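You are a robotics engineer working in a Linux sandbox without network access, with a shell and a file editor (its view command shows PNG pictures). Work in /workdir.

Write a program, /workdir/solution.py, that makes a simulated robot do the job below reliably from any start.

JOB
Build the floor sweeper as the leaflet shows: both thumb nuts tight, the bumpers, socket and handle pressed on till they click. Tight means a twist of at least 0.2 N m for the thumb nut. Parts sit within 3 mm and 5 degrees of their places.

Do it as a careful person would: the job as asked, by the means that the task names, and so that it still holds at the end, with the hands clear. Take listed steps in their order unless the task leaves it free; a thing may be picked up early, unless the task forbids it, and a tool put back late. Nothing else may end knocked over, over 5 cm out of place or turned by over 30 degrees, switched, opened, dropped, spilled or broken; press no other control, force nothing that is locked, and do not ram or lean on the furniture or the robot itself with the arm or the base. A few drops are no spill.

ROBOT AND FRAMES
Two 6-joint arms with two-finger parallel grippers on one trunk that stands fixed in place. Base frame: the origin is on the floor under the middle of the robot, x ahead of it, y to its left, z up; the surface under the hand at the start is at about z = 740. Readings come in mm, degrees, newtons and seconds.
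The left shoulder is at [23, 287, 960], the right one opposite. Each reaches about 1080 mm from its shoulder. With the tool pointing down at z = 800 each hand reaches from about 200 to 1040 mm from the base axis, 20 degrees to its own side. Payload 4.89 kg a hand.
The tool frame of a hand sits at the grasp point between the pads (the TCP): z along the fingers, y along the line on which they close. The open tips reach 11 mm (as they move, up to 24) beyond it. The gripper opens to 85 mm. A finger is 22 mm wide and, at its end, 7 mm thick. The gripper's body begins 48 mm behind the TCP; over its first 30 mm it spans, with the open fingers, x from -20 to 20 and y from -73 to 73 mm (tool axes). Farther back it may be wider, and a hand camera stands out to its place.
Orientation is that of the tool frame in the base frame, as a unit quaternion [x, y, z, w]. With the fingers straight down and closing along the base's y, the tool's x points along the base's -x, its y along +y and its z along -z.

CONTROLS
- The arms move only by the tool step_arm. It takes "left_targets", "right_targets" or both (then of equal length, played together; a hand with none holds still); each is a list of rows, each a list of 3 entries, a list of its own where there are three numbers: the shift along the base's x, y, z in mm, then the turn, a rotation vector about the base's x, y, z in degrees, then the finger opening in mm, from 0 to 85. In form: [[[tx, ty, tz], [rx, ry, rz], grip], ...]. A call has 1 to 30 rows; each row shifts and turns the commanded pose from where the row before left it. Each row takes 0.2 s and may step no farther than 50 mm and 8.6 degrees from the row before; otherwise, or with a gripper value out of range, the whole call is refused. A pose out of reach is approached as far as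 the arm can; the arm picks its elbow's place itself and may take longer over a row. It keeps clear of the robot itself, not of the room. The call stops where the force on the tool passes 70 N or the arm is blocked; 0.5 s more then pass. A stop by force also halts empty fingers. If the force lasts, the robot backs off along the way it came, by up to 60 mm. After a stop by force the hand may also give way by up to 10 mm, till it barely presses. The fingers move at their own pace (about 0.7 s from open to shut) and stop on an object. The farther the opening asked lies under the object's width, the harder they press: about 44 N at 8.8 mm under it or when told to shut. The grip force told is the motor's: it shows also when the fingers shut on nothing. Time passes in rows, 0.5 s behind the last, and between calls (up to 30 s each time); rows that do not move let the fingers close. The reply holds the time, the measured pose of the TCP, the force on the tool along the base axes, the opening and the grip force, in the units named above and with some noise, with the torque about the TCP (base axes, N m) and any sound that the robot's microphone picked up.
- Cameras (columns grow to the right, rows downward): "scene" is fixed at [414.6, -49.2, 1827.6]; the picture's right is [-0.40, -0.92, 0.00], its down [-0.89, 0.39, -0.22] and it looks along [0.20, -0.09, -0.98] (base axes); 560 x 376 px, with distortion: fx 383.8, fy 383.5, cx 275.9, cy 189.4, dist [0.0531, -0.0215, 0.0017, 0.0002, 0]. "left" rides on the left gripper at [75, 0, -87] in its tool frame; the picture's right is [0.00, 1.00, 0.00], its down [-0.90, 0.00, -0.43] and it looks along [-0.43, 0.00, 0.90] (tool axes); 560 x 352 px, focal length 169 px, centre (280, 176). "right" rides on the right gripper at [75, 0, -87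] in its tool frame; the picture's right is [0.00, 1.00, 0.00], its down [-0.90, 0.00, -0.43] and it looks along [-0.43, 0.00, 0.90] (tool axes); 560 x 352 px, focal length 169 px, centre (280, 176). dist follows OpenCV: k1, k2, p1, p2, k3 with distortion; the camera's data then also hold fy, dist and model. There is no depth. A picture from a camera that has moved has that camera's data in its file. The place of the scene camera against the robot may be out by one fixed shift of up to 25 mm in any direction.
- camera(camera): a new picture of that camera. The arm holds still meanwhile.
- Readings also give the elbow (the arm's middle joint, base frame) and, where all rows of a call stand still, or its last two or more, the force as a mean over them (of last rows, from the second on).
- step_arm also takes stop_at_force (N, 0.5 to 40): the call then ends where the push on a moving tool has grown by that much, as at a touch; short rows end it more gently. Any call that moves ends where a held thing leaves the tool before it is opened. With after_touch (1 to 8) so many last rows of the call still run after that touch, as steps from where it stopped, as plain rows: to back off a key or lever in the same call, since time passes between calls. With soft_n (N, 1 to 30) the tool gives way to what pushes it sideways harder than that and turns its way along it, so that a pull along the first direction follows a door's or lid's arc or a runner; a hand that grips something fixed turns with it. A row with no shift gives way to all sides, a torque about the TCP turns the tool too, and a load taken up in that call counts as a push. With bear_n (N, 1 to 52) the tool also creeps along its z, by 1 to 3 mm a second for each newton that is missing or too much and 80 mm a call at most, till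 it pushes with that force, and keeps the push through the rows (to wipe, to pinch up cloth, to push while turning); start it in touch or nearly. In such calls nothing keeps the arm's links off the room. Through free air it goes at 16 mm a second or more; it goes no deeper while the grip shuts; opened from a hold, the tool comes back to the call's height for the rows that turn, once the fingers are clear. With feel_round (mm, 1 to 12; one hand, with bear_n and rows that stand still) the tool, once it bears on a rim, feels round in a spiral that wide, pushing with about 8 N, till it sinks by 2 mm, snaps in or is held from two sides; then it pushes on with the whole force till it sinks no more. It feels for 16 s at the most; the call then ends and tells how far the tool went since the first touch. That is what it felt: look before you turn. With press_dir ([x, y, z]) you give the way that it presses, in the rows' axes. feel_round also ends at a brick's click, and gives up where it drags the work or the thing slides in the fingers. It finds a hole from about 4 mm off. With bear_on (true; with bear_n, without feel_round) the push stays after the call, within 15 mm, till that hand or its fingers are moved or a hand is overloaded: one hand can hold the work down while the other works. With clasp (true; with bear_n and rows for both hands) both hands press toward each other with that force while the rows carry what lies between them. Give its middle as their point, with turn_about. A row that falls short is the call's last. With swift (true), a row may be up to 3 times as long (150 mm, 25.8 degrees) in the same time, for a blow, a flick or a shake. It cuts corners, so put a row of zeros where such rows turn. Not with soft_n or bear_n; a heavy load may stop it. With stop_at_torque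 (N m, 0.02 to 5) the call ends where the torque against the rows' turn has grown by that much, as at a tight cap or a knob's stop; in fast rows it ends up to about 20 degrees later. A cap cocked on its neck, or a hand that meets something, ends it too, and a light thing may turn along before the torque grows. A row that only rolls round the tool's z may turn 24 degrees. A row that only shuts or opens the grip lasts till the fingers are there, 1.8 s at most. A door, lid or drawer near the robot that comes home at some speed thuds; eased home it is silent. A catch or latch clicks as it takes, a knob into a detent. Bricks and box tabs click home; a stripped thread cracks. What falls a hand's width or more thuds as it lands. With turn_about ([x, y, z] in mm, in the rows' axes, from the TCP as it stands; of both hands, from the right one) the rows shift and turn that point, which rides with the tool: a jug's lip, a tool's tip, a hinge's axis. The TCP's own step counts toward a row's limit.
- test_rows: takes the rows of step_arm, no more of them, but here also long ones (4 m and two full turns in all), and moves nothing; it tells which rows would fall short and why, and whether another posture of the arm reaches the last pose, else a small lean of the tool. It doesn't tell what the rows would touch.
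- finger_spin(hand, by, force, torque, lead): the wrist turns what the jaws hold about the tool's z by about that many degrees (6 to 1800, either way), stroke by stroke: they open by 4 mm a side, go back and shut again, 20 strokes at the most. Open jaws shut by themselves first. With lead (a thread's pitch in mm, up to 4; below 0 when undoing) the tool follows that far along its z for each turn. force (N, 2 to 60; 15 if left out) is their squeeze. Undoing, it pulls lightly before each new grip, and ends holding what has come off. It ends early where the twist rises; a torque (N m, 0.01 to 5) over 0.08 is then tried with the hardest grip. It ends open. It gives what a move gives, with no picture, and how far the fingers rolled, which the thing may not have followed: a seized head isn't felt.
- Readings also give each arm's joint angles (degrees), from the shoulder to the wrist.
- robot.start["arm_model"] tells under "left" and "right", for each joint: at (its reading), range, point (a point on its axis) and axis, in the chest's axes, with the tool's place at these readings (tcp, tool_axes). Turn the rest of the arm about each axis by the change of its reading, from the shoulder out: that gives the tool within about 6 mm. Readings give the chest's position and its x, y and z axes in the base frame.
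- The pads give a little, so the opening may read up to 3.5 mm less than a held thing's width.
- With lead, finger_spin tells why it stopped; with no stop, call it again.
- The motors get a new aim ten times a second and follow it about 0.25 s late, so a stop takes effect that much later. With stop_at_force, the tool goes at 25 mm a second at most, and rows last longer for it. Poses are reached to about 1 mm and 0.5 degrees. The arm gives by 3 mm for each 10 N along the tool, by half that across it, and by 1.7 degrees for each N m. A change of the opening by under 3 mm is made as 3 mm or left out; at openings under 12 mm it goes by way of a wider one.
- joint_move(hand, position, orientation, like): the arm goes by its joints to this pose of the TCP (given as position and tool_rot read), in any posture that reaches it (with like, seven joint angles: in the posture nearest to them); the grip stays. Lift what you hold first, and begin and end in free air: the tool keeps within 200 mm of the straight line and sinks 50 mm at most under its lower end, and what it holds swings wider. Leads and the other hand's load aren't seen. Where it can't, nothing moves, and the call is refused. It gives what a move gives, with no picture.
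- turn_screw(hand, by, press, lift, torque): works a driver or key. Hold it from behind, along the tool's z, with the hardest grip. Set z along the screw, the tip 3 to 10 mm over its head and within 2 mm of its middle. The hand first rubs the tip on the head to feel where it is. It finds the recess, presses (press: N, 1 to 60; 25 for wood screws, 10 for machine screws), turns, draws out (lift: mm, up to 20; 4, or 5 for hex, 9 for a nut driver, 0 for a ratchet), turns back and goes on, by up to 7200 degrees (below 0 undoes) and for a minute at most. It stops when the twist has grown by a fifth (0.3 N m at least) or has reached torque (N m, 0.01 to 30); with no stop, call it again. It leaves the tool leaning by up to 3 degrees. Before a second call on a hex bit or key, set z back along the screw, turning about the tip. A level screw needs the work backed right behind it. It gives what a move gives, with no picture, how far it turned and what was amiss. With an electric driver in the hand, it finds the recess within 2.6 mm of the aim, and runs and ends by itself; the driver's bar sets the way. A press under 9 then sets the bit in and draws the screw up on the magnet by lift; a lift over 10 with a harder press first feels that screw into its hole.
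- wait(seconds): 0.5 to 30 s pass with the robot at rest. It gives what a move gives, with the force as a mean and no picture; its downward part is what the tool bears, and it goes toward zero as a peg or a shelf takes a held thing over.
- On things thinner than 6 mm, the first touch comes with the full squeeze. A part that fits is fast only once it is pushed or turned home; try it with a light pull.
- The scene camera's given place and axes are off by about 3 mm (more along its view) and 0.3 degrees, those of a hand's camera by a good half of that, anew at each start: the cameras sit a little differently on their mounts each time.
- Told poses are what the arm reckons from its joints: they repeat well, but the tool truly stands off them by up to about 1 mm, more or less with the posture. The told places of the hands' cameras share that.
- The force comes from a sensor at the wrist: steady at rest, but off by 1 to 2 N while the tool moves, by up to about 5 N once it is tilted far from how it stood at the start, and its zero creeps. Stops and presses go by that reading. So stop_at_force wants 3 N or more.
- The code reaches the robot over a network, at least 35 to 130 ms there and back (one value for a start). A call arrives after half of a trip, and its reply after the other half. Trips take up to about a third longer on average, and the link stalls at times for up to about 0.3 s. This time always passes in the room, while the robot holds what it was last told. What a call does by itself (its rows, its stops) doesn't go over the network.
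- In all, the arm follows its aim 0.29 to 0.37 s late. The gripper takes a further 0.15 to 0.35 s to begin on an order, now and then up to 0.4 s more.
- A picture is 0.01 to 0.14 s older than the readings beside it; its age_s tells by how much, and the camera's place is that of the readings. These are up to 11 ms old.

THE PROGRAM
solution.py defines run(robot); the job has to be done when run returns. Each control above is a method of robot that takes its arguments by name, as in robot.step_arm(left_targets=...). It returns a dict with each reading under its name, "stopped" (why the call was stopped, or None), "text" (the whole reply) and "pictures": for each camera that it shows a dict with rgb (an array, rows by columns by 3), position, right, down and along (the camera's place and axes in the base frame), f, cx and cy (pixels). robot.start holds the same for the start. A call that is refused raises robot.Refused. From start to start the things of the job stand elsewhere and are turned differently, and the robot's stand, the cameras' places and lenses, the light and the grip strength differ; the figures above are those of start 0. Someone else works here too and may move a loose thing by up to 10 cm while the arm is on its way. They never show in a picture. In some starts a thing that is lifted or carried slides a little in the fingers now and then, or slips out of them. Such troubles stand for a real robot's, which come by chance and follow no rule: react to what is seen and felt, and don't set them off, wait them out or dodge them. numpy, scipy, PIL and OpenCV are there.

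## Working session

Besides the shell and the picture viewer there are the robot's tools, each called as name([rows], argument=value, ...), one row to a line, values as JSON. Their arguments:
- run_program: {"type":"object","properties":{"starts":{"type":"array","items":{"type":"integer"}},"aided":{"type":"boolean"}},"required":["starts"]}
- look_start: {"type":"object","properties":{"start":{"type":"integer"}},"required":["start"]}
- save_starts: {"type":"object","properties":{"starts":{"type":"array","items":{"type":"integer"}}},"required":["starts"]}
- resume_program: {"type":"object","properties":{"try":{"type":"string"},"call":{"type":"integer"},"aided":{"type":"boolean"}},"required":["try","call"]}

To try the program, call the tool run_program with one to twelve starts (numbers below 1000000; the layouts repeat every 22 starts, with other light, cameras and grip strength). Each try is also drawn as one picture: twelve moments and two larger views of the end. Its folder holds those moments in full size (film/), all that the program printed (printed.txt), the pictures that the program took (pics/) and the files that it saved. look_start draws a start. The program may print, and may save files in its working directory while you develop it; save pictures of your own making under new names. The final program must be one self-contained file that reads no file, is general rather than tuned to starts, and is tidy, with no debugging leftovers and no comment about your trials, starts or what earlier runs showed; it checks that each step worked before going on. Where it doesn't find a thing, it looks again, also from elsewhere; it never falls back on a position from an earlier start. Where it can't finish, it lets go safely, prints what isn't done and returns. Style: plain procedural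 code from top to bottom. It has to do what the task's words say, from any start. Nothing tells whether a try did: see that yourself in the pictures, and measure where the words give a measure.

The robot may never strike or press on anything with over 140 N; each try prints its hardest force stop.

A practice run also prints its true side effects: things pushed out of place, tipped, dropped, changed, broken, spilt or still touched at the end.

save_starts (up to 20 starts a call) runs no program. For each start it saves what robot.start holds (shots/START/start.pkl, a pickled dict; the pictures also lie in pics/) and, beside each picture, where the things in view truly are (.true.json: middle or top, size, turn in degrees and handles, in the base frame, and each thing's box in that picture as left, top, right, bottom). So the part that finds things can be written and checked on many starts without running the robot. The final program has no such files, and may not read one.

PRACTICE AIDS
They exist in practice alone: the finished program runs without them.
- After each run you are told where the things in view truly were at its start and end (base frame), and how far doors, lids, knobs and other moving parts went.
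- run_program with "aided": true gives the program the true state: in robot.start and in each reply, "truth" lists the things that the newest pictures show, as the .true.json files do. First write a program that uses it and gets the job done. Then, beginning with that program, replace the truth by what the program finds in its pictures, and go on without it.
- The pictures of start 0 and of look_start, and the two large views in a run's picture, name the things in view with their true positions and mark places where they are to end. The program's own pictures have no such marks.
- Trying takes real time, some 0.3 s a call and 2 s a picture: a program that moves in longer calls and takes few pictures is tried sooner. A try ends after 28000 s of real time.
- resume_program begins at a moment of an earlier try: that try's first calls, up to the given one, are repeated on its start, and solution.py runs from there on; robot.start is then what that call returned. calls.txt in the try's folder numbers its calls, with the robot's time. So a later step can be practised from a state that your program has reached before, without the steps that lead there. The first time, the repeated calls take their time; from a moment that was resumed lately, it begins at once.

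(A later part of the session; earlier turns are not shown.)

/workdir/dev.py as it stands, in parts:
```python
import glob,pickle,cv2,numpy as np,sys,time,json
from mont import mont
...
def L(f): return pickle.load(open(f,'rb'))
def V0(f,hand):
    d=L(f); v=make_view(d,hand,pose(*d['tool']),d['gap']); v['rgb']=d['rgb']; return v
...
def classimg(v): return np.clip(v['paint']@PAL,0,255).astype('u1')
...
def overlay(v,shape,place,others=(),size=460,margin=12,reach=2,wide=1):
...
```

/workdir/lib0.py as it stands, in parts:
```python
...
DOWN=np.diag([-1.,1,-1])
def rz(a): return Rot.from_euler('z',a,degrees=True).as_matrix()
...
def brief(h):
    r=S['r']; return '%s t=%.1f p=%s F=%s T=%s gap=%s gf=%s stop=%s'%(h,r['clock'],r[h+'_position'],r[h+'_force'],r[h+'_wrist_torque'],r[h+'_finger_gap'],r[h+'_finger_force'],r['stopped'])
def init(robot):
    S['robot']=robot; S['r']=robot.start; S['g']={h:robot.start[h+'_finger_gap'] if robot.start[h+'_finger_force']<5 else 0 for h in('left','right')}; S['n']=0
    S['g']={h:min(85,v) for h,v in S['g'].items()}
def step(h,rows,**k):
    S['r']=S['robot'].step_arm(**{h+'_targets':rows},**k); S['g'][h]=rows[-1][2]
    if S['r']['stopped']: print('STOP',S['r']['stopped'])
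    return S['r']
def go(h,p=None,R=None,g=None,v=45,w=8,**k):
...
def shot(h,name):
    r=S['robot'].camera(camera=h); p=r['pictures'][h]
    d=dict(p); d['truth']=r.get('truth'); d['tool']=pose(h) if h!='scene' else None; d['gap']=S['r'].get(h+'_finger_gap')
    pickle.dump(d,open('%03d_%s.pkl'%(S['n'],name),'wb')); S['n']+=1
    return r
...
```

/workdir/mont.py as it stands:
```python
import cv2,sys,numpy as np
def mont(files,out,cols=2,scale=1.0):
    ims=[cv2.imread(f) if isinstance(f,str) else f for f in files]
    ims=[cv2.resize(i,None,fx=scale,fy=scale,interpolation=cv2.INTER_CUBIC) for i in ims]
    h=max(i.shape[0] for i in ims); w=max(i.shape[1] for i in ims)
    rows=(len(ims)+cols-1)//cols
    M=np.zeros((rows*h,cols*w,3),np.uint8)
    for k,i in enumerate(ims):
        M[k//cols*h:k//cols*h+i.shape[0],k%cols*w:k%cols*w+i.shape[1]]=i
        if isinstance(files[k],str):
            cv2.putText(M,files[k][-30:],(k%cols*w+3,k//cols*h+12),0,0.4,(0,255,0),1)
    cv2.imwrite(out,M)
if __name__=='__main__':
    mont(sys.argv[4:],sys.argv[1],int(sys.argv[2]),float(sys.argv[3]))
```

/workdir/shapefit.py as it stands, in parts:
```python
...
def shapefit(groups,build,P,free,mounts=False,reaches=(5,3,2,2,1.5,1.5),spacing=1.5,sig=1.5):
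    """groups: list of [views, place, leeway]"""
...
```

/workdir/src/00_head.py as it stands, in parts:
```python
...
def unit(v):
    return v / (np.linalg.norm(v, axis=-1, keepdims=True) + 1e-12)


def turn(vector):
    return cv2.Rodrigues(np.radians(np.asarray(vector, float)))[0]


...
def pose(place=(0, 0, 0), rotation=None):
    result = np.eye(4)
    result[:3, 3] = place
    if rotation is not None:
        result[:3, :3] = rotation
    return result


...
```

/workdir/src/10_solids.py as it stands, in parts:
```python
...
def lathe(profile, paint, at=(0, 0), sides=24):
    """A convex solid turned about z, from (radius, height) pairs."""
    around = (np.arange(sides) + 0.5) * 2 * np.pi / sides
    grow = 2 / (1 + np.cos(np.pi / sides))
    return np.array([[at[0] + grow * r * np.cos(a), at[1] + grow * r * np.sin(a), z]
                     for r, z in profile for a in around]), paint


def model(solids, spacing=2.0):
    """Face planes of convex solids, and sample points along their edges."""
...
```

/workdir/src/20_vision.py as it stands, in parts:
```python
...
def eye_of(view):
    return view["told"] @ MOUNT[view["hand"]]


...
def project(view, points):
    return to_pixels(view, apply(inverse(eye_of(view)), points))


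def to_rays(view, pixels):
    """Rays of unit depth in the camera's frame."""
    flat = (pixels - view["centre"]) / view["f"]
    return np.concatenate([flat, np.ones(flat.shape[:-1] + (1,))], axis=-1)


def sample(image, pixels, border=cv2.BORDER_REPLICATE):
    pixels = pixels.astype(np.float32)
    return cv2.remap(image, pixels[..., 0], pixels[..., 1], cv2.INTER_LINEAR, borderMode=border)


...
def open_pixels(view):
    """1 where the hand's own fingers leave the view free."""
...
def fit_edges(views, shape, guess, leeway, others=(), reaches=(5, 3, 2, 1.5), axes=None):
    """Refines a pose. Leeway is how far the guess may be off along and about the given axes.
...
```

View /workdir/v/a.png

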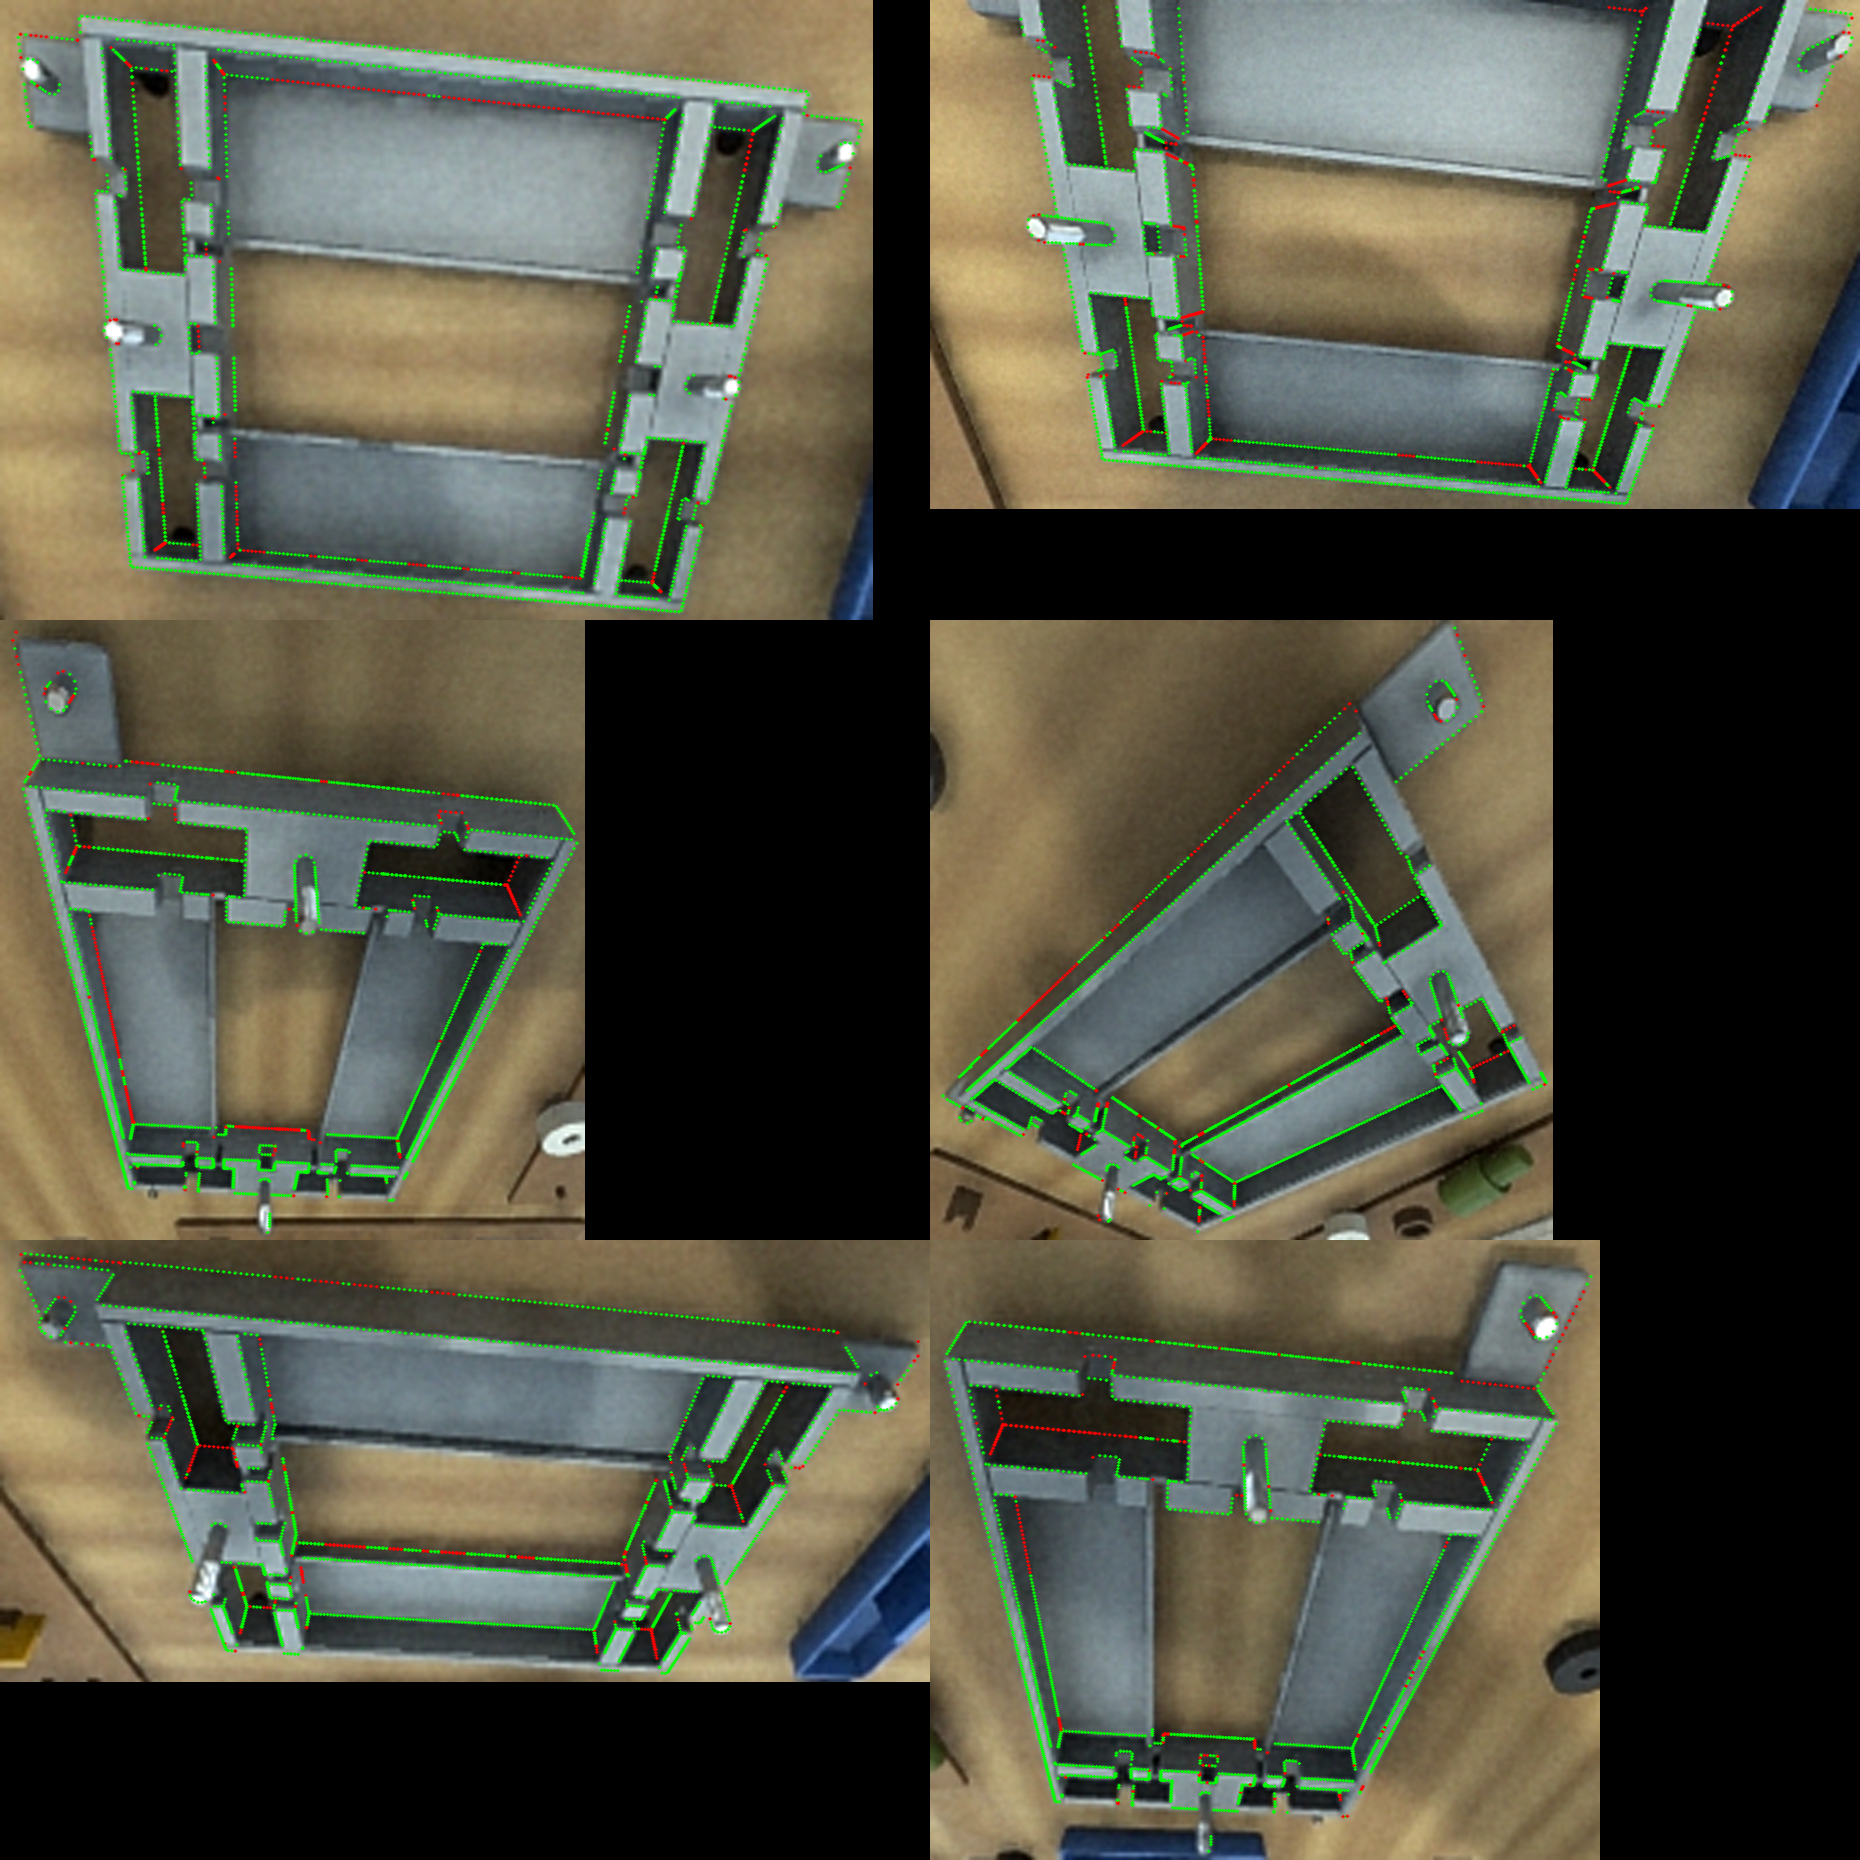

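```bash
cd /workdir; sed -i 's/^import glob,pickle,cv2/import os\nos.environ["OPENBLAS_NUM_THREADS"]="1"\nimport glob,pickle,cv2/' dev.py; cat > t2.py <<'E'
from shapefit import *
MOUNT.update(L('mount0.pkl'))
R='runs/004_start0/'
VS=lambda n,h:[V0(f,h) for f in sorted(glob.glob(R+'*'+n+'.pkl'))]
ims=[]
def do(vs,b,P,pl,lee,reaches=(8,6,4,3,2,2,1.5),show=None,**k):
    G=[[vs,pl,lee]]; G[0][1],s=fit_edges(vs,model(b(P)),pl,lee,reaches=(10,8,6,4,3)); sh=shapefit(G,b,P,list(P),reaches=(4,3,2,2,1.5),**k); print('   axis',G[0][1][:3,2],fit_edges(vs,sh,G[0][1],lee)[1])
    ims.extend(overlay(v,sh,G[0][1],size=310,margin=5) for v in ([vs[i] for i in show] if show else vs[:3]))
def wheel(g): return [lathe([(g['r0'],-g['w']),(g['r'],-g['w0']),(g['r'],g['w0']),(g['r0'],g['w'])],DARK,sides=32),lathe([(g['hr'],-g['w']-.1),(g['hr'],g['w']+.1)],WHITE,sides=32),lathe([(g['br'],-g['bw']),(g['br'],g['bw'])],WHITE,sides=12),lathe([(g['ar'],-g['aw']),(g['ar'],g['aw'])],STEEL,sides=10)]
a=turn(Z*-37)@turn(Y*28)
do(VS('wheel','right'),wheel,dict(r=19,r0=17,w=7,w0=5,hr=12.5,br=5.5,bw=9,ar=2.5,aw=15),pose([668,-450,754],a),[3,3,3,9,9,9])
def sock(g): return [lathe([(g['r'],g['s']),(g['r'],g['L'])],GREEN),lathe([(g['r2']-1,-g['L']),(g['r2'],-g['L']+1.5),(g['r2'],g['s'])],GREEN),lathe([(g['ri'],g['L']-1),(g['ri'],g['L']+.1)],DARK)]
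do(VS('socket','left'),sock,dict(r=12.5,s=-5,L=23,r2=8,ri=8),pose([770,-42,760],turn(Z*19)@turn(X*90)),[3,3,3,3,3,3])
def bump(g): return [lathe([(g['r'],-g['h']),(g['r'],g['h'])],WHITE),lathe([(g['ri'],0),(g['ri'],g['h']+.1)],DARK,sides=12)]
do(VS('bumper','right'),bump,dict(r=13.5,h=7,ri=3),pose([426,-220,747]),[3,3,3,.1,.1,.1])
def nut(g): return [lathe([(g['r'],g['s']),(g['r'],g['h'])],DARK),lathe([(g['r2'],-g['h']),(g['r2'],0)],DARK),lathe([(g['ri'],0),(g['ri'],g['h']+.1)],STEEL,sides=12)]
do(VS('nut','right'),nut,dict(r=13.5,h=7.5,ri=3,s=-3.5,r2=8),pose([481,-75,747.5]),[3,3,3,.1,.1,.1])
def roller(g): return [lathe([(g['r'],-g['h']),(g['r'],g['h'])],DARK),lathe([(g['ar'],-g['L']),(g['ar'],g['L'])],STEEL,sides=10)]
do(VS('roller','right')[:3],roller,dict(r=18,h=63,ar=2.2,L=73.5),pose([441,-427,758],turn(Z*-43)@turn(Y*90)),[3,3,3,1,1,1],show=[0,2])
def pan(g):
    S=[(np.array([[sx*x,sy*y,z] for sx in(-1,1) for sy in(-1,1) for x,y,z in((g['x0'],g['y0'],0),(g['x'],g['y'],g['h']))]),BLUE),box((-g['fx'],g['fx']),(-g['fy'],g['fy']),(2,g['fh']),BLUE)]
    return S
do(VS('pan','left')+VS('cover','left')[4:],pan,dict(x=64,y=18.5,h=20,x0=63,y0=17.5,fx=18,fy=2.5,fh=32),pose([609,102,740],turn(Z*-3)),[3,3,.3,.1,.1,2])
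def cover(g): return [box((-g['x'],g['x']),(-g['y'],g['y']),(0,g['h']),RED),lathe([(g['r'],1),(g['r'],g['H'])],RED),lathe([(g['ri'],1),(g['ri'],g['H']+.1)],STEEL)]+[lathe([(g['hr'],1),(g['hr'],g['h']+.1)],STEEL,(s*g['hx'],0),12) for s in(-1,1)]
do(VS('cover','left'),cover,dict(x=100,y=76,h=15,r=15,H=35,ri=8.5,hr=4,hx=85.5),pose([505,225,740],turn(Z*5)),[3,3,.3,.1,.1,2],show=[0,3,4])
def comb(g): return [box((-g['x'],g['x']),(-g['y'],g['y']),(-g['h'],g['h']),YELLOW)]
do(VS('comb','right'),comb,dict(x=71.5,y=1.5,h=13),pose([645,-345,761],turn(Z*90)),[3,3,3,1,1,1],show=[0,1,3])
vs=VS('handle','right')
def tri(obs):
    A=np.zeros((3,3));b=np.zeros(3)
    for v,u,w in obs:
        e=eye_of(v);r=unit(e[:3,:3]@to_rays(v,np.array([u,w])));M=np.eye(3)-np.outer(r,r);A+=M;b+=M@e[:3,3]
    return np.linalg.solve(A,b)
o=lambda i,x,y:(vs[i],340-(x%360)/3-.5,220-y/3-.5)
top=tri([o(0,206,90),o(2,933,252),o(3,1290,228),o(4,1631,212)]);print(top)
def handle(g): return [lathe([(g['r']-1,-g['g']),(g['r'],-g['g']+2),(g['r'],-g['c']),(g['r0'],0)],DARK),lathe([(g['s'],-g['t']),(g['s'],-10)],STEEL),lathe([(g['tr'],-g['t']),(g['tr'],-g['b'])],BENCH)]
do(vs,handle,dict(r=10.5,g=75,c=4,r0=7.5,s=8,tr=11,t=top[2]-772,b=top[2]-748),pose(top),[3,3,3,1,1,.1],show=[0,1,3],sig=4)
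mont(ims,'v/a.png',6)
E
time python3 t2.py
```

```text
n 491 med err 0.262 r=18.95(0.11) r0=16.97(0.47) w=6.20(0.13) w0=4.30(0.25) hr=13.44(0.09) br=7.23(0.63) bw=8.35(0.38) ar=2.74(0.17) aw=14.46(0.24)
  pose [ 667.39 -450.02  753.54] [ 10.53  30.15 -34.  ]
   axis [ 0.42 -0.31  0.85] 0.7454632155027022
n 444 med err 0.233 r=12.07(0.08) s=-5.13(0.23) L=23.07(0.11) r2=7.88(0.10) ri=7.54(0.45)
  pose [769.33 -42.18 760.59] [89.57 10.29 14.55]
   axis [ 0.27 -0.96  0.  ] 0.7763226871070973
n 140 med err 0.106 r=13.71(0.11) h=6.89(0.40) ri=3.14(0.23)
  pose [ 425.45 -219.46  746.43] [-0.01 -0.    0.  ]
   axis [-0.  0.  1.] 0.6545129677019036
n 138 med err 0.221 r=13.32(0.12) h=7.42(0.64) ri=2.91(0.27) s=-3.49(0.88) r2=7.96(1.41)
  pose [480.44 -75.33 748.17] [-0.   -0.01 -0.  ]
   axis [-0.  0.  1.] 0.7205623674725977
n 754 med err 0.287 r=18.24(0.06) h=62.03(0.25) ar=2.90(0.26) L=73.20(0.36)
  pose [ 440.33 -426.63  758.97] [ 33.05  85.69 -33.56]
   axis [ 0.74 -0.68 -0.  ] 0.5858093983381972
n 1040 med err 0.224 x=63.63(0.11) y=18.16(0.04) h=20.13(0.28) x0=60.91(0.50) y0=15.14(0.25) fx=15.66(0.14) fy=2.92(0.12) fh=32.19(0.31)
  pose [607.8  101.94 739.81] [-0.08  0.07 -3.55]
   axis [0. 0. 1.] 0.7608818534383978
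n 2340 med err 0.219 x=98.50(0.07) y=74.60(0.06) h=16.19(0.29) r=15.69(0.11) H=35.13(0.30) ri=9.65(0.10) hr=3.99(0.16) hx=85.86(0.22)
  pose [504.12 225.25 740.13] [ 0.11 -0.17  5.42]
   axis [-0. -0.  1.] 0.8547290658730639
n 586 med err 0.208 x=71.69(0.14) y=1.63(0.06) h=13.03(0.28)
  pose [ 644.94 -344.62  760.76] [ 0.4   0.79 89.66]
   axis [0.01 0.   1.  ] 0.6176408581140914
[ 811.48 -410.57  957.67]
n 1150 med err 0.17 r=10.77(0.07) g=78.31(0.64) c=5.50(0.85) r0=7.83(0.69) s=8.04(0.10) tr=10.51(0.22) t=186.55(1.79) b=208.19(0.88)
  pose [ 812.1  -410.75  956.7 ] [-0.09  0.45 -0.  ]
   axis [0.01 0.   1.  ] 0.8000219956650546
real	0m10.773s
user	0m10.442s
sys	0m0.273s
```

View /workdir/v/a.png

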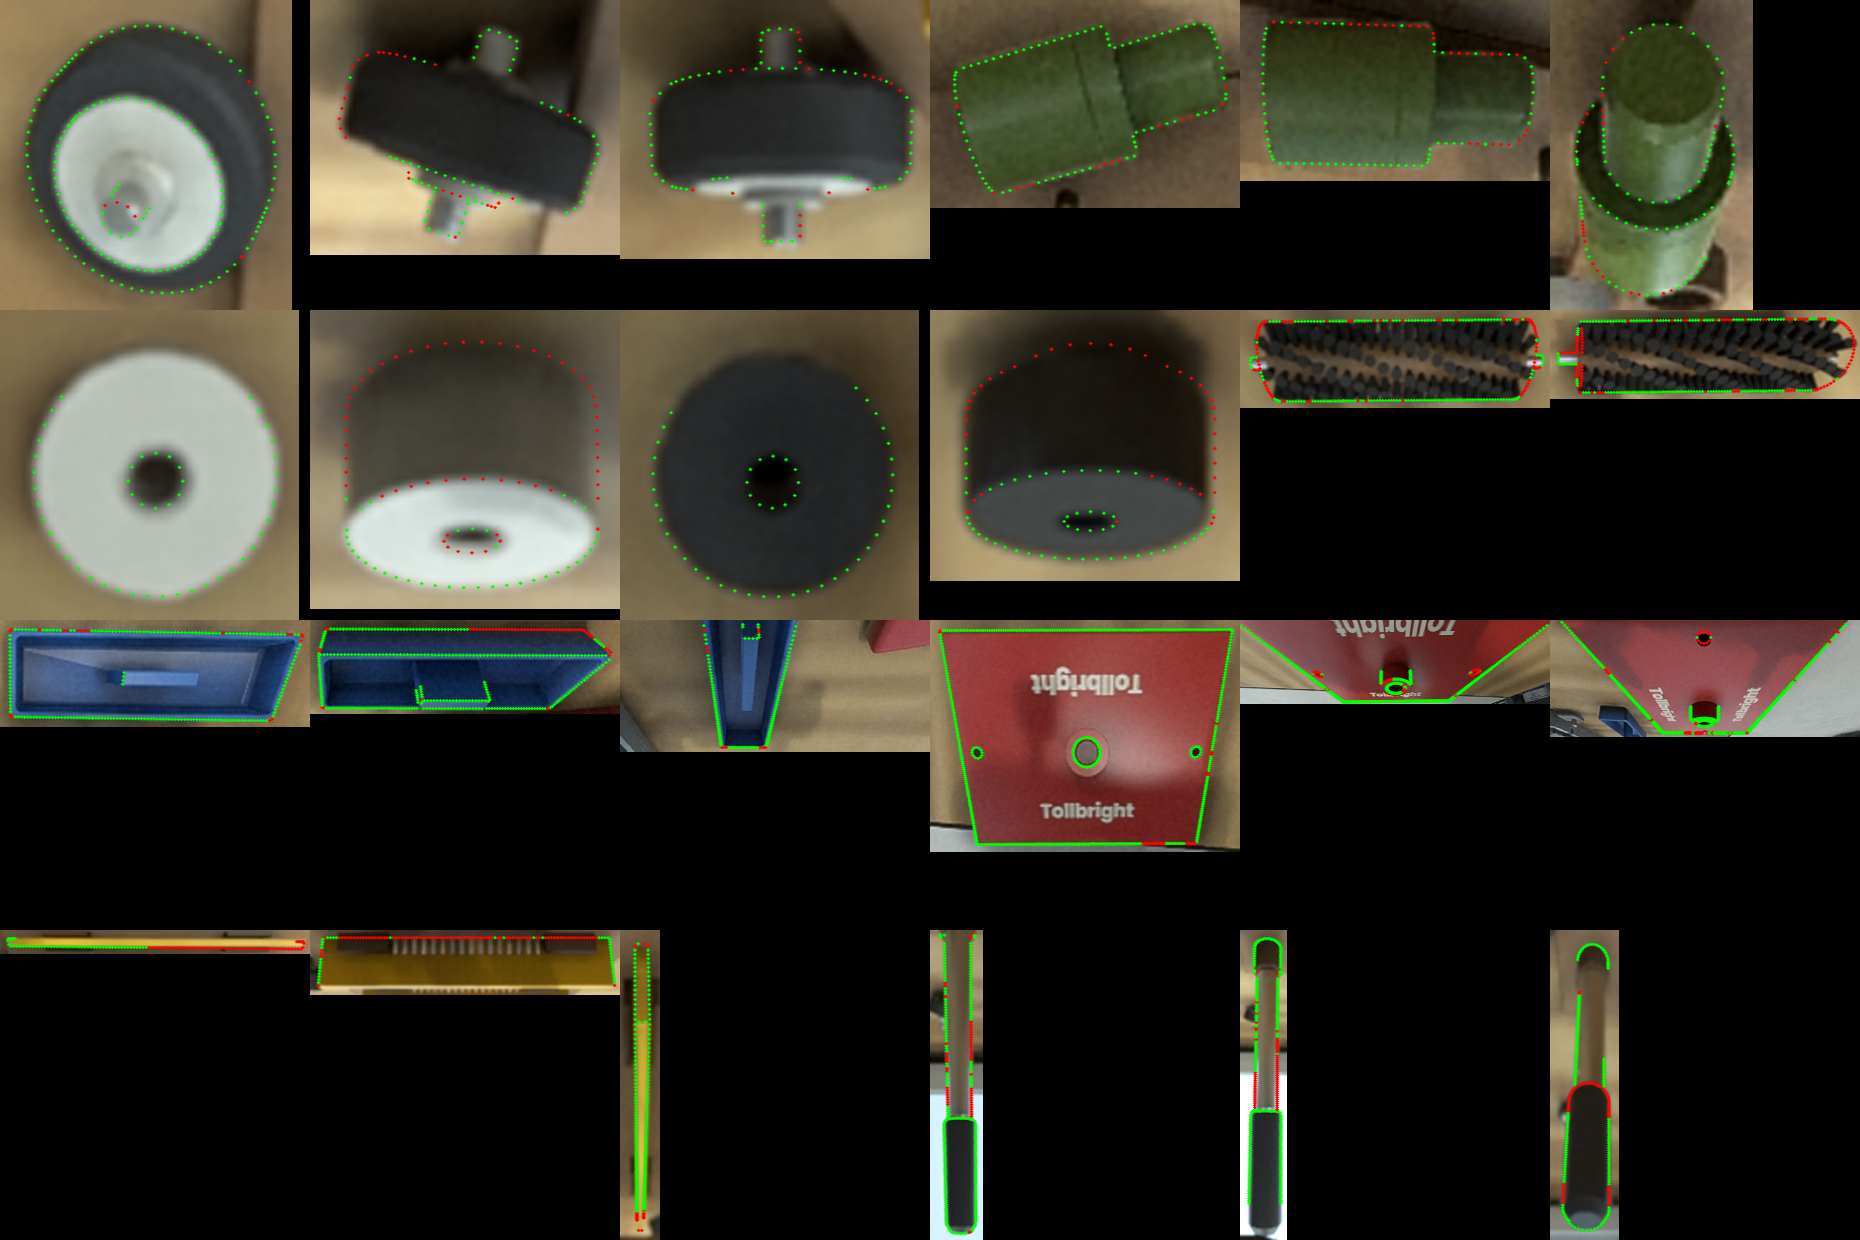

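```bash
cd /workdir
cat > e1.py <<'E'
def run(robot):
    init(robot)
    h='right'
    for h in ('left','right'):
        p,R=pose(h); go(h,[p[0],p[1],1100])
    for h,s in (('left',1),('right',-1)):
        o='right' if s>0 else 'left'
        go(o,[420,-s*540,1100],DOWN)
        for x,y,yaw in((560,420,0),(560,100,0),(780,120,-70),(800,330,-100),(800,480,-100)):
            go(h,[x,s*y,1100],rz(yaw*-s)@DOWN); print(brief(h)); shot(h,'sv_'+h)
    go(h,[420,-540,1100],DOWN)
    go(h,[350,-150,800],DOWN,0)
    def st(d,n=1,**k):
        r=step(h,[[d,[0,0,0],0]]*n,**k); print(d,n,k,brief(h)); return r
    for d in ([0,0,0],[.2,0,0],[.2,0,0],[-.2,0,0],[-.2,0,0],[0,.5,0],[0,-.5,0],[0,0,.3],[0,0,-.3],[1,0,0],[-1,0,0],[5,0,0],[-5,0,0],[0,20,0],[0,-20,0],[0,0,0],[0,0,-20],[0,0,20]): st(d)
    r=st([0,0,-5],10,stop_at_force=4); print(r['text'])
    st([0,0,0],3); st([0,0,.5]);st([0,0,.5]);st([0,0,.5]); st([0,0,3])
    r=st([0,0,-1],10,stop_at_force=3); st([0,0,0],3); st([0,0,-1]); st([0,0,-2]); st([0,0,10])
    r=st([0,0,0],3,bear_n=15); print(r['text']); st([0,0,0],3); st([0,0,10])
    r=robot.wait(seconds=.5); print(r.keys())
    st([0,0,30],3)
E
cat lib0.py e1.py > solution.py
```

```text
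(no output)
```

run_program(starts=[9,8], aided=true)

```text
start 9: the program ran to its end; ended at 74 s after 60 calls; force stops 0; side effects: none; picture: runs/005_start9/film.png
truly, at the start (base frame, mm): sweeper chassis middle [643.0, -86.0, 768.0], turned -88.0 degrees; brush roller middle [506.0, -134.0, 758.0], turned -80.0 degrees; drive wheel middle [496.0, -396.0, 754.0], turned 21.0 degrees; drive wheel middle [746.0, -470.0, 754.0], turned -101.0 degrees; drive wheel middle [852.0, -355.0, 755.0], turned -140.0 degrees; drive wheel middle [822.0, -169.0, 759.0], turned -176.0 degrees; brush comb middle [645.0, -345.0, 761.0], turned -90.0 degrees; dust pan middle [642.0, 186.0, 756.0], turned 97.0 degrees; brush comb middle [692.0, -345.0, 761.0], turned -90.0 degrees; dust pan middle [757.0, 208.0, 756.0], turned -109.0 degrees; sweeper cover middle [452.0, 171.0, 757.0], turned 86.0 degrees; thumb nut middle [776.0, -27.0, 755.0], turned -92.0 degrees; corner bumper middle [810.0, -82.0, 751.0], turned -53.0 degrees; thumb nut middle [980.0, -358.0, 747.0], turned 128.0 degrees; corner bumper middle [806.0, -140.0, 752.0], turned -21.0 degrees; handle socket middle [886.0, 210.0, 752.0], turned 14.0 degrees
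truly, at the end (base frame, mm): sweeper chassis middle [643.0, -86.0, 768.0], turned -88.0 degrees; brush roller middle [506.0, -134.0, 758.0], turned -80.0 degrees; drive wheel middle [496.0, -396.0, 754.0], turned 21.0 degrees; drive wheel middle [746.0, -470.0, 754.0], turned -101.0 degrees; drive wheel middle [852.0, -355.0, 755.0], turned -140.0 degrees; drive wheel middle [822.0, -169.0, 759.0], turned -176.0 degrees; brush comb middle [645.0, -345.0, 761.0], turned -90.0 degrees; dust pan middle [642.0, 186.0, 756.0], turned 97.0 degrees; brush comb middle [692.0, -345.0, 761.0], turned -90.0 degrees; dust pan middle [757.0, 208.0, 756.0], turned -109.0 degrees; sweeper cover middle [452.0, 171.0, 757.0], turned 86.0 degrees; thumb nut middle [776.0, -27.0, 755.0], turned -92.0 degrees; corner bumper middle [810.0, -82.0, 751.0], turned -53.0 degrees; thumb nut middle [980.0, -358.0, 747.0], turned 128.0 degrees; corner bumper middle [806.0, -140.0, 752.0], turned -21.0 degrees; handle socket middle [886.0, 210.0, 752.0], turned 14.0 degrees
] F=[-0.6, 0.2, 0.5] T=[-0.03, -0.11, -0.01] gap=0.0 gf=35.5 stop=stopped in row 7 (right hand): the force on the tool changed by as much as was asked; the commanded pose now lies on the row's line, as far along as the tool got
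[0, 0, 0] 3 {} right t=64.8 p=[349.6, -149.6, 763.9] F=[-0.4, 0.1, 0.4] T=[-0.01, -0.07, 0.0] gap=0.0 gf=35.5 stop=None
[0, 0, -1] 1 {} right t=65.7 p=[349.6, -149.6, 763.8] F=[-1.1, -0.3, 3.0] T=[-0.02, -0.08, 0.0] gap=0.0 gf=35.7 stop=None
[0, 0, -2] 1 {} right t=66.6 p=[349.6, -149.6, 763.8] F=[-2.5, -1.0, 9.1] T=[-0.05, -0.05, -0.02] gap=0.0 gf=35.4 stop=None
[0, 0, 10] 1 {} right t=67.5 p=[349.6, -150.0, 771.0] F=[0.0, -0.3, -0.2] T=[0.04, -0.02, -0.01] gap=0.0 gf=35.5 stop=None
[0, 0, 0] 3 {'bear_n': 15} right t=68.8 p=[349.2, -150.1, 763.8] F=[-4.1, -2.3, 21.0] T=[-0.05, 0.12, 0.0] gap=0.0 gf=35.2 stop=None
clock: 68.8
left_position: [419.7, 540.0, 1099.9]
left_tool_rot: [-0.002, 1.0, 0.0, -0.001]
left_force: [0.1, -0.3, 0.0]
left_mean force: [0.2, -0.3, -0.05]
left_wrist_torque: [0.04, 0.01, -0.01]
left_finger_gap: 85.1
left_finger_force: 0.0
left_joint angles: [-39.0, -18.6, 0.0, 111.6, 92.9, 90.1, -38.9]
left_elbow: [-41.1, 328.9, 1362.9]
right_position: [349.2, -150.1, 763.8]
right_tool_rot: [-0.002, 1.0, 0.0, 0.0]
right_force: [-4.1, -2.3, 21.0]
right_mean force: [-2.0, -1.19, 10.66]
right_wrist_torque: [-0.05, 0.12, 0.0]
right_finger_gap: 0.0
right_finger_force: 35.2
right_joint angles: [23.2, 16.6, 0.0, 140.7, 157.3, 90.0, 23.0]
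right_elbow: [169.1, -366.1, 1366.9]
right joints allow a turn about the tool's z of: [150.0, -190.0]
chest position: [-0.3, 0.1, 960.0]
chest axes: [[1.0, 0.0, 0.0003], [0.0, 1.0, -0.0001], [-0.0003, 0.0001, 1.0]]
[0, 0, 0] 3 {} right t=70.2 p=[349.2, -150.0, 763.8] F=[-4.2, -2.6, 20.9] T=[-0.01, 0.09, -0.02] gap=0.0 gf=36.2 stop=None
[0, 0, 10] 1 {} right t=71.1 p=[349.1, -149.9, 766.7] F=[-0.2, -0.4, -0.1] T=[0.05, -0.05, 0.01] gap=0.0 gf=35.8 stop=None
dict_keys(['stopped', 'text', 'clock', 'left_position', 'left_tool_rot', 'left_force', 'left_mean force', 'left_wrist_torque', 'left_finger_gap', 'left_finger_force', 'left_joint angles', 'left_elbow', 'right_position', 'right_tool_rot', 'right_force', 'right_mean force', 'right_wrist_torque', 'right_finger_gap', 'right_finger_force', 'right_joint angles', 'right_elbow', 'chest position', 'chest axes', 'truth', 'pictures'])
[0, 0, 30] 3 {} right t=73.5 p=[349.4, -150.5, 856.8] F=[0.2, 0.0, -0.5] T=[0.0, 0.04, -0.02] gap=0.0 gf=35.8 stop=None

start 8: the program ran to its end; ended at 77 s after 60 calls; force stops 0; side effects: none; picture: runs/005_start8/film.png
truly, at the start (base frame, mm): sweeper chassis middle [606.0, -20.0, 768.0], turned 179.0 degrees; brush roller middle [642.0, -184.0, 758.0], turned -154.0 degrees; drive wheel middle [736.0, -200.0, 769.0], turned -66.0 degrees; drive wheel middle [543.0, -279.0, 757.0], turned 21.0 degrees; drive wheel middle [1011.0, -239.0, 755.0], turned -71.0 degrees; drive wheel middle [959.0, -325.0, 754.0], turned -86.0 degrees; brush comb middle [661.0, -294.0, 761.0], turned -66.0 degrees; dust pan middle [825.0, 233.0, 756.0], turned -79.0 degrees; brush comb middle [704.0, -275.0, 761.0], turned -66.0 degrees; dust pan middle [951.0, 362.0, 756.0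], turned 140.0 degrees; sweeper cover middle [618.0, 229.0, 757.0], turned 43.0 degrees; thumb nut middle [908.0, 150.0, 752.0], turned 61.0 degrees; corner bumper middle [948.0, 257.0, 747.0], turned -14.0 degrees; thumb nut middle [782.0, 129.0, 747.0], turned 175.0 degrees; corner bumper middle [816.0, -44.0, 747.0], turned -36.0 degrees; handle socket middle [809.0, 55.0, 752.0], turned -155.0 degrees
truly, at the end (base frame, mm): sweeper chassis middle [606.0, -20.0, 768.0], turned 179.0 degrees; brush roller middle [642.0, -184.0, 758.0], turned -154.0 degrees; drive wheel middle [736.0, -200.0, 769.0], turned -66.0 degrees; drive wheel middle [543.0, -279.0, 757.0], turned 21.0 degrees; drive wheel middle [1011.0, -239.0, 755.0], turned -71.0 degrees; drive wheel middle [959.0, -325.0, 754.0], turned -86.0 degrees; brush comb middle [661.0, -294.0, 761.0], turned -66.0 degrees; dust pan middle [825.0, 233.0, 756.0], turned -79.0 degrees; brush comb middle [704.0, -275.0, 761.0], turned -66.0 degrees; dust pan middle [951.0, 362.0, 756.0], turned 140.0 degrees; sweeper cover middle [618.0, 229.0, 757.0], turned 43.0 degrees; thumb nut middle [908.0, 150.0, 752.0], turned 61.0 degrees; corner bumper middle [948.0, 257.0, 747.0], turned -14.0 degrees; thumb nut middle [782.0, 129.0, 747.0], turned 175.0 degrees; corner bumper middle [816.0, -44.0, 747.0], turned -36.0 degrees; handle socket middle [809.0, 55.0, 752.0], turned -155.0 degrees
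 0.3] T=[-0.03, -0.06, 0.01] gap=0.0 gf=31.8 stop=stopped in row 7 (right hand): the force on the tool changed by as much as was asked; the commanded pose now lies on the row's line, as far along as the tool got
[0, 0, 0] 3 {} right t=68.3 p=[351.5, -152.0, 764.2] F=[-0.2, 0.4, 0.3] T=[-0.08, -0.04, -0.01] gap=0.0 gf=31.2 stop=None
[0, 0, -1] 1 {} right t=69.1 p=[351.4, -152.0, 764.1] F=[-1.1, 0.1, 2.9] T=[-0.08, -0.06, 0.01] gap=0.0 gf=31.3 stop=None
[0, 0, -2] 1 {} right t=70.0 p=[351.4, -152.0, 764.1] F=[-2.7, -0.4, 8.9] T=[-0.1, -0.08, -0.01] gap=0.0 gf=31.4 stop=None
[0, 0, 10] 1 {} right t=70.9 p=[351.4, -152.1, 771.3] F=[0.4, 0.2, -0.2] T=[-0.04, 0.05, -0.01] gap=0.0 gf=31.1 stop=None
[0, 0, 0] 3 {'bear_n': 15} right t=72.1 p=[351.1, -152.4, 764.0] F=[-4.5, -1.3, 17.6] T=[-0.09, -0.13, -0.01] gap=0.0 gf=31.4 stop=None
clock: 72.1
left_position: [419.8, 539.7, 1100.4]
left_tool_rot: [-0.002, 1.0, 0.002, 0.003]
left_force: [-0.1, 0.0, 0.3]
left_mean force: [-0.2, -0.12, 0.28]
left_wrist_torque: [0.0, -0.02, -0.01]
left_finger_gap: 85.3
left_finger_force: 0.0
left_joint angles: [-39.1, -18.9, 0.0, 111.9, 93.2, 90.0, -38.8]
left_elbow: [-43.0, 328.3, 1362.0]
right_position: [351.1, -152.4, 764.0]
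right_tool_rot: [0.001, 1.0, -0.001, 0.003]
right_force: [-4.5, -1.3, 17.6]
right_mean force: [-2.3, -0.63, 9.65]
right_wrist_torque: [-0.09, -0.13, -0.01]
right_finger_gap: 0.0
right_finger_force: 31.4
right_joint angles: [22.9, 16.5, 0.0, 140.8, 157.6, 90.2, 23.0]
right_elbow: [169.1, -366.1, 1367.0]
right joints allow a turn about the tool's z of: [150.0, -190.0]
chest position: [-0.3, -0.0, 959.8]
chest axes: [[1.0, 0.0, 0.0003], [0.0, 1.0, -0.0001], [-0.0003, 0.0001, 1.0]]
[0, 0, 0] 3 {} right t=73.4 p=[351.1, -152.4, 763.9] F=[-4.6, -1.0, 18.2] T=[-0.15, -0.13, -0.01] gap=0.0 gf=31.9 stop=None
[0, 0, 10] 1 {} right t=74.3 p=[351.3, -152.0, 767.8] F=[-0.3, 0.4, 0.0] T=[-0.06, -0.04, -0.01] gap=0.0 gf=31.8 stop=None
dict_keys(['stopped', 'text', 'clock', 'left_position', 'left_tool_rot', 'left_force', 'left_mean force', 'left_wrist_torque', 'left_finger_gap', 'left_finger_force', 'left_joint angles', 'left_elbow', 'right_position', 'right_tool_rot', 'right_force', 'right_mean force', 'right_wrist_torque', 'right_finger_gap', 'right_finger_force', 'right_joint angles', 'right_elbow', 'chest position', 'chest axes', 'truth', 'pictures'])
[0, 0, 30] 3 {} right t=76.6 p=[350.7, -153.3, 858.0] F=[-0.3, 0.7, -0.1] T=[-0.1, -0.05, -0.01] gap=0.0 gf=31.3 stop=None
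```

```bash
cd /workdir; grep -v -E '^(left_|chest|right_(tool|joint|elbow|wrist|finger))' runs/*start9/printed.txt | cut -c1-220 | sed 's/T=\[[^]]*\]//; s/stop=None//'
```

```text
left t=6.0 p=[560.0, 419.9, 1099.8] F=[-0.1, -0.9, 0.3]  gap=85.1 gf=0.0 
left t=8.6 p=[560.0, 99.0, 1099.6] F=[0.1, 0.9, 0.2]  gap=85.1 gf=0.1 
left t=11.2 p=[779.8, 120.8, 1099.5] F=[0.2, -0.6, 0.6]  gap=85.1 gf=0.1 
left t=13.1 p=[799.9, 330.7, 1100.5] F=[0.4, -0.3, -0.4]  gap=85.1 gf=0.0 
left t=14.7 p=[799.9, 479.3, 1100.5] F=[-0.3, -1.5, -0.1]  gap=85.1 gf=0.0 
right t=19.9 p=[559.3, -420.0, 1100.1] F=[-0.1, -0.7, -0.1]  gap=85.1 gf=0.1 
right t=22.5 p=[560.6, -100.0, 1100.3] F=[0.4, -0.4, 0.1]  gap=85.1 gf=0.0 
right t=25.2 p=[780.5, -120.2, 1100.1] F=[0.2, -0.4, -0.4]  gap=85.1 gf=0.0 
right t=27.1 p=[799.6, -330.0, 1099.9] F=[0.2, 0.1, -0.2]  gap=85.1 gf=0.2 
right t=29.6 p=[800.5, -479.6, 1100.2] F=[-0.1, -0.3, -0.3]  gap=85.1 gf=0.0 
[0, 0, 0] 1 {} right t=38.0 p=[349.6, -150.6, 800.6] F=[-0.2, -0.5, 0.2]  gap=0.0 gf=34.9 
[0.2, 0, 0] 1 {} right t=38.9 p=[349.6, -150.6, 800.6] F=[-0.1, -0.3, 0.1]  gap=0.0 gf=35.4 
[0.2, 0, 0] 1 {} right t=39.8 p=[349.6, -150.6, 800.6] F=[-0.1, -0.5, 0.4]  gap=0.0 gf=35.6 
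[-0.2, 0, 0] 1 {} right t=40.8 p=[349.7, -150.6, 800.6] F=[-0.1, -0.5, 0.1]  gap=0.0 gf=36.3 
[-0.2, 0, 0] 1 {} right t=41.7 p=[349.6, -150.6, 800.6] F=[0.0, -0.3, 0.4]  gap=0.0 gf=35.5 
[0, 0.5, 0] 1 {} right t=42.6 p=[349.7, -149.5, 800.5] F=[-0.2, -0.5, 0.1]  gap=0.0 gf=35.7 
[0, -0.5, 0] 1 {} right t=43.5 p=[349.5, -150.6, 800.7] F=[-0.2, -0.1, 0.2]  gap=0.0 gf=36.0 
[0, 0, 0.3] 1 {} right t=44.4 p=[349.5, -150.5, 800.8] F=[0.0, -0.2, 0.4]  gap=0.0 gf=35.4 
[0, 0, -0.3] 1 {} right t=45.3 p=[349.5, -150.5, 800.8] F=[0.2, -0.4, 0.2]  gap=0.0 gf=35.4 
[1, 0, 0] 1 {} right t=46.2 p=[350.6, -150.8, 800.8] F=[-0.5, -0.4, 0.0]  gap=0.0 gf=35.7 
[-1, 0, 0] 1 {} right t=47.4 p=[349.3, -150.5, 800.5] F=[-0.1, 0.1, 0.3]  gap=0.0 gf=35.7 
[5, 0, 0] 1 {} right t=48.3 p=[355.1, -150.1, 800.6] F=[-0.1, -0.1, 0.2]  gap=0.0 gf=35.8 
[-5, 0, 0] 1 {} right t=49.2 p=[349.3, -150.5, 800.3] F=[0.2, -0.3, 0.3]  gap=0.0 gf=35.6 
[0, 20, 0] 1 {} right t=50.1 p=[349.9, -130.4, 800.5] F=[-0.2, -0.8, -0.2]  gap=0.0 gf=35.1 
[0, -20, 0] 1 {} right t=51.0 p=[349.9, -150.2, 800.3] F=[0.0, -0.1, 0.3]  gap=0.0 gf=35.7 
[0, 0, 0] 1 {} right t=52.0 p=[349.9, -149.9, 800.3] F=[-0.2, 0.2, 0.2]  gap=0.0 gf=35.5 
[0, 0, -20] 1 {} right t=53.1 p=[350.3, -150.1, 780.0] F=[-0.5, -0.1, 0.3]  gap=0.0 gf=35.3 
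[0, 0, 20] 1 {} right t=54.0 p=[349.9, -150.1, 800.2] F=[-0.1, -0.1, -0.1]  gap=0.0 gf=35.2 
STOP stopped in row 9 (right hand): the force on the tool changed by as much as was asked; the commanded pose now lies on the row's line, as far along as the tool got
[0, 0, -5] 10 {'stop_at_force': 4} right t=56.5 p=[349.5, -149.7, 763.9] F=[0.2, 0.1, 0.1]  gap=0.0 gf=35.4 stop=stopped in row 9 (right hand): the force on the tool changed by as much as was asked; t
clock: 56.5
right_position: [349.5, -149.7, 763.9]
right_force: [0.2, 0.1, 0.1]
right joints allow a turn about the tool's z of: [150.0, -190.0]
stopped in row 9 (right hand): the force on the tool changed by as much as was asked; the commanded pose now lies on the row's line, as far along as the tool got
[0, 0, 0] 3 {} right t=57.8 p=[349.4, -149.8, 763.9] F=[0.3, 0.3, 0.3]  gap=0.0 gf=35.4 
[0, 0, 0.5] 1 {} right t=58.7 p=[349.4, -149.8, 763.9] F=[0.3, 0.4, 0.0]  gap=0.0 gf=35.9 
[0, 0, 0.5] 1 {} right t=59.7 p=[349.5, -149.9, 765.1] F=[0.3, 0.1, -0.1]  gap=0.0 gf=35.5 
[0, 0, 0.5] 1 {} right t=60.6 p=[349.5, -149.8, 765.1] F=[0.0, 0.0, -0.1]  gap=0.0 gf=35.6 
[0, 0, 3] 1 {} right t=61.5 p=[349.5, -149.7, 768.0] F=[-0.3, -0.2, -0.1]  gap=0.0 gf=35.5 
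STOP stopped in row 7 (right hand): the force on the tool changed by as much as was asked; the commanded pose now lies on the row's line, as far along as the tool got
[0, 0, -1] 10 {'stop_at_force': 3} right t=63.5 p=[349.6, -149.6, 763.9] F=[-0.6, 0.2, 0.5]  gap=0.0 gf=35.5 stop=stopped in row 7 (right hand): the force on the tool changed by as much as was aske
[0, 0, 0] 3 {} right t=64.8 p=[349.6, -149.6, 763.9] F=[-0.4, 0.1, 0.4]  gap=0.0 gf=35.5 
[0, 0, -1] 1 {} right t=65.7 p=[349.6, -149.6, 763.8] F=[-1.1, -0.3, 3.0]  gap=0.0 gf=35.7 
[0, 0, -2] 1 {} right t=66.6 p=[349.6, -149.6, 763.8] F=[-2.5, -1.0, 9.1]  gap=0.0 gf=35.4 
[0, 0, 10] 1 {} right t=67.5 p=[349.6, -150.0, 771.0] F=[0.0, -0.3, -0.2]  gap=0.0 gf=35.5 
[0, 0, 0] 3 {'bear_n': 15} right t=68.8 p=[349.2, -150.1, 763.8] F=[-4.1, -2.3, 21.0]  gap=0.0 gf=35.2 
clock: 68.8
right_position: [349.2, -150.1, 763.8]
right_force: [-4.1, -2.3, 21.0]
right_mean force: [-2.0, -1.19, 10.66]
right joints allow a turn about the tool's z of: [150.0, -190.0]
[0, 0, 0] 3 {} right t=70.2 p=[349.2, -150.0, 763.8] F=[-4.2, -2.6, 20.9]  gap=0.0 gf=36.2 
[0, 0, 10] 1 {} right t=71.1 p=[349.1, -149.9, 766.7] F=[-0.2, -0.4, -0.1]  gap=0.0 gf=35.8 
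dict_keys(['stopped', 'text', 'clock', 'left_position', 'left_tool_rot', 'left_force', 'left_mean force', 'left_wrist_torque', 'left_finger_gap', 'left_finger_force', 'left_joint angles', 'left_elbow', 'right_position', 
[0, 0, 30] 3 {} right t=73.5 p=[349.4, -150.5, 856.8] F=[0.2, 0.0, -0.5]  gap=0.0 gf=35.8 
```

```bash
cd /workdir
cat > t3.py <<'E'
from dev import *
ims=[]
for s in (9,8):
    CAST.clear()
    vs=[V0(f,f.split('_')[-1][:-4]) for f in sorted(glob.glob(f'runs/005_start{s}/*sv*.pkl'))]
    for h in HANDS: MOUNT[h]=np.eye(4)
    xs=np.arange(1150,250,-1.5);ys=np.arange(650,-750,-1.5)
    G=np.stack(np.meshgrid(xs,ys,indexing='ij')+(np.full((len(xs),len(ys)),748.),),-1)
    acc=0;cl=0;W=1e-9
    for v in vs:
        px=project(v,G); d=eye_of(v)[:3,3]-G; w=sample(open_pixels(v),px,cv2.BORDER_CONSTANT)*unit(d)[...,2]**12
        acc=acc+sample(v['image'],px)*w[...,None]; cl=cl+sample(classimg(v).astype('f'),px)*w[...,None]; W=W+w[...,None]
    ims+=[np.clip(acc/W*125,0,255).astype('u1')[:,:,::-1].copy(),(cl/W).astype('u1')]
mont(ims,'v/a.png',2)
E
python3 t3.py
```

```text
(no output)
```

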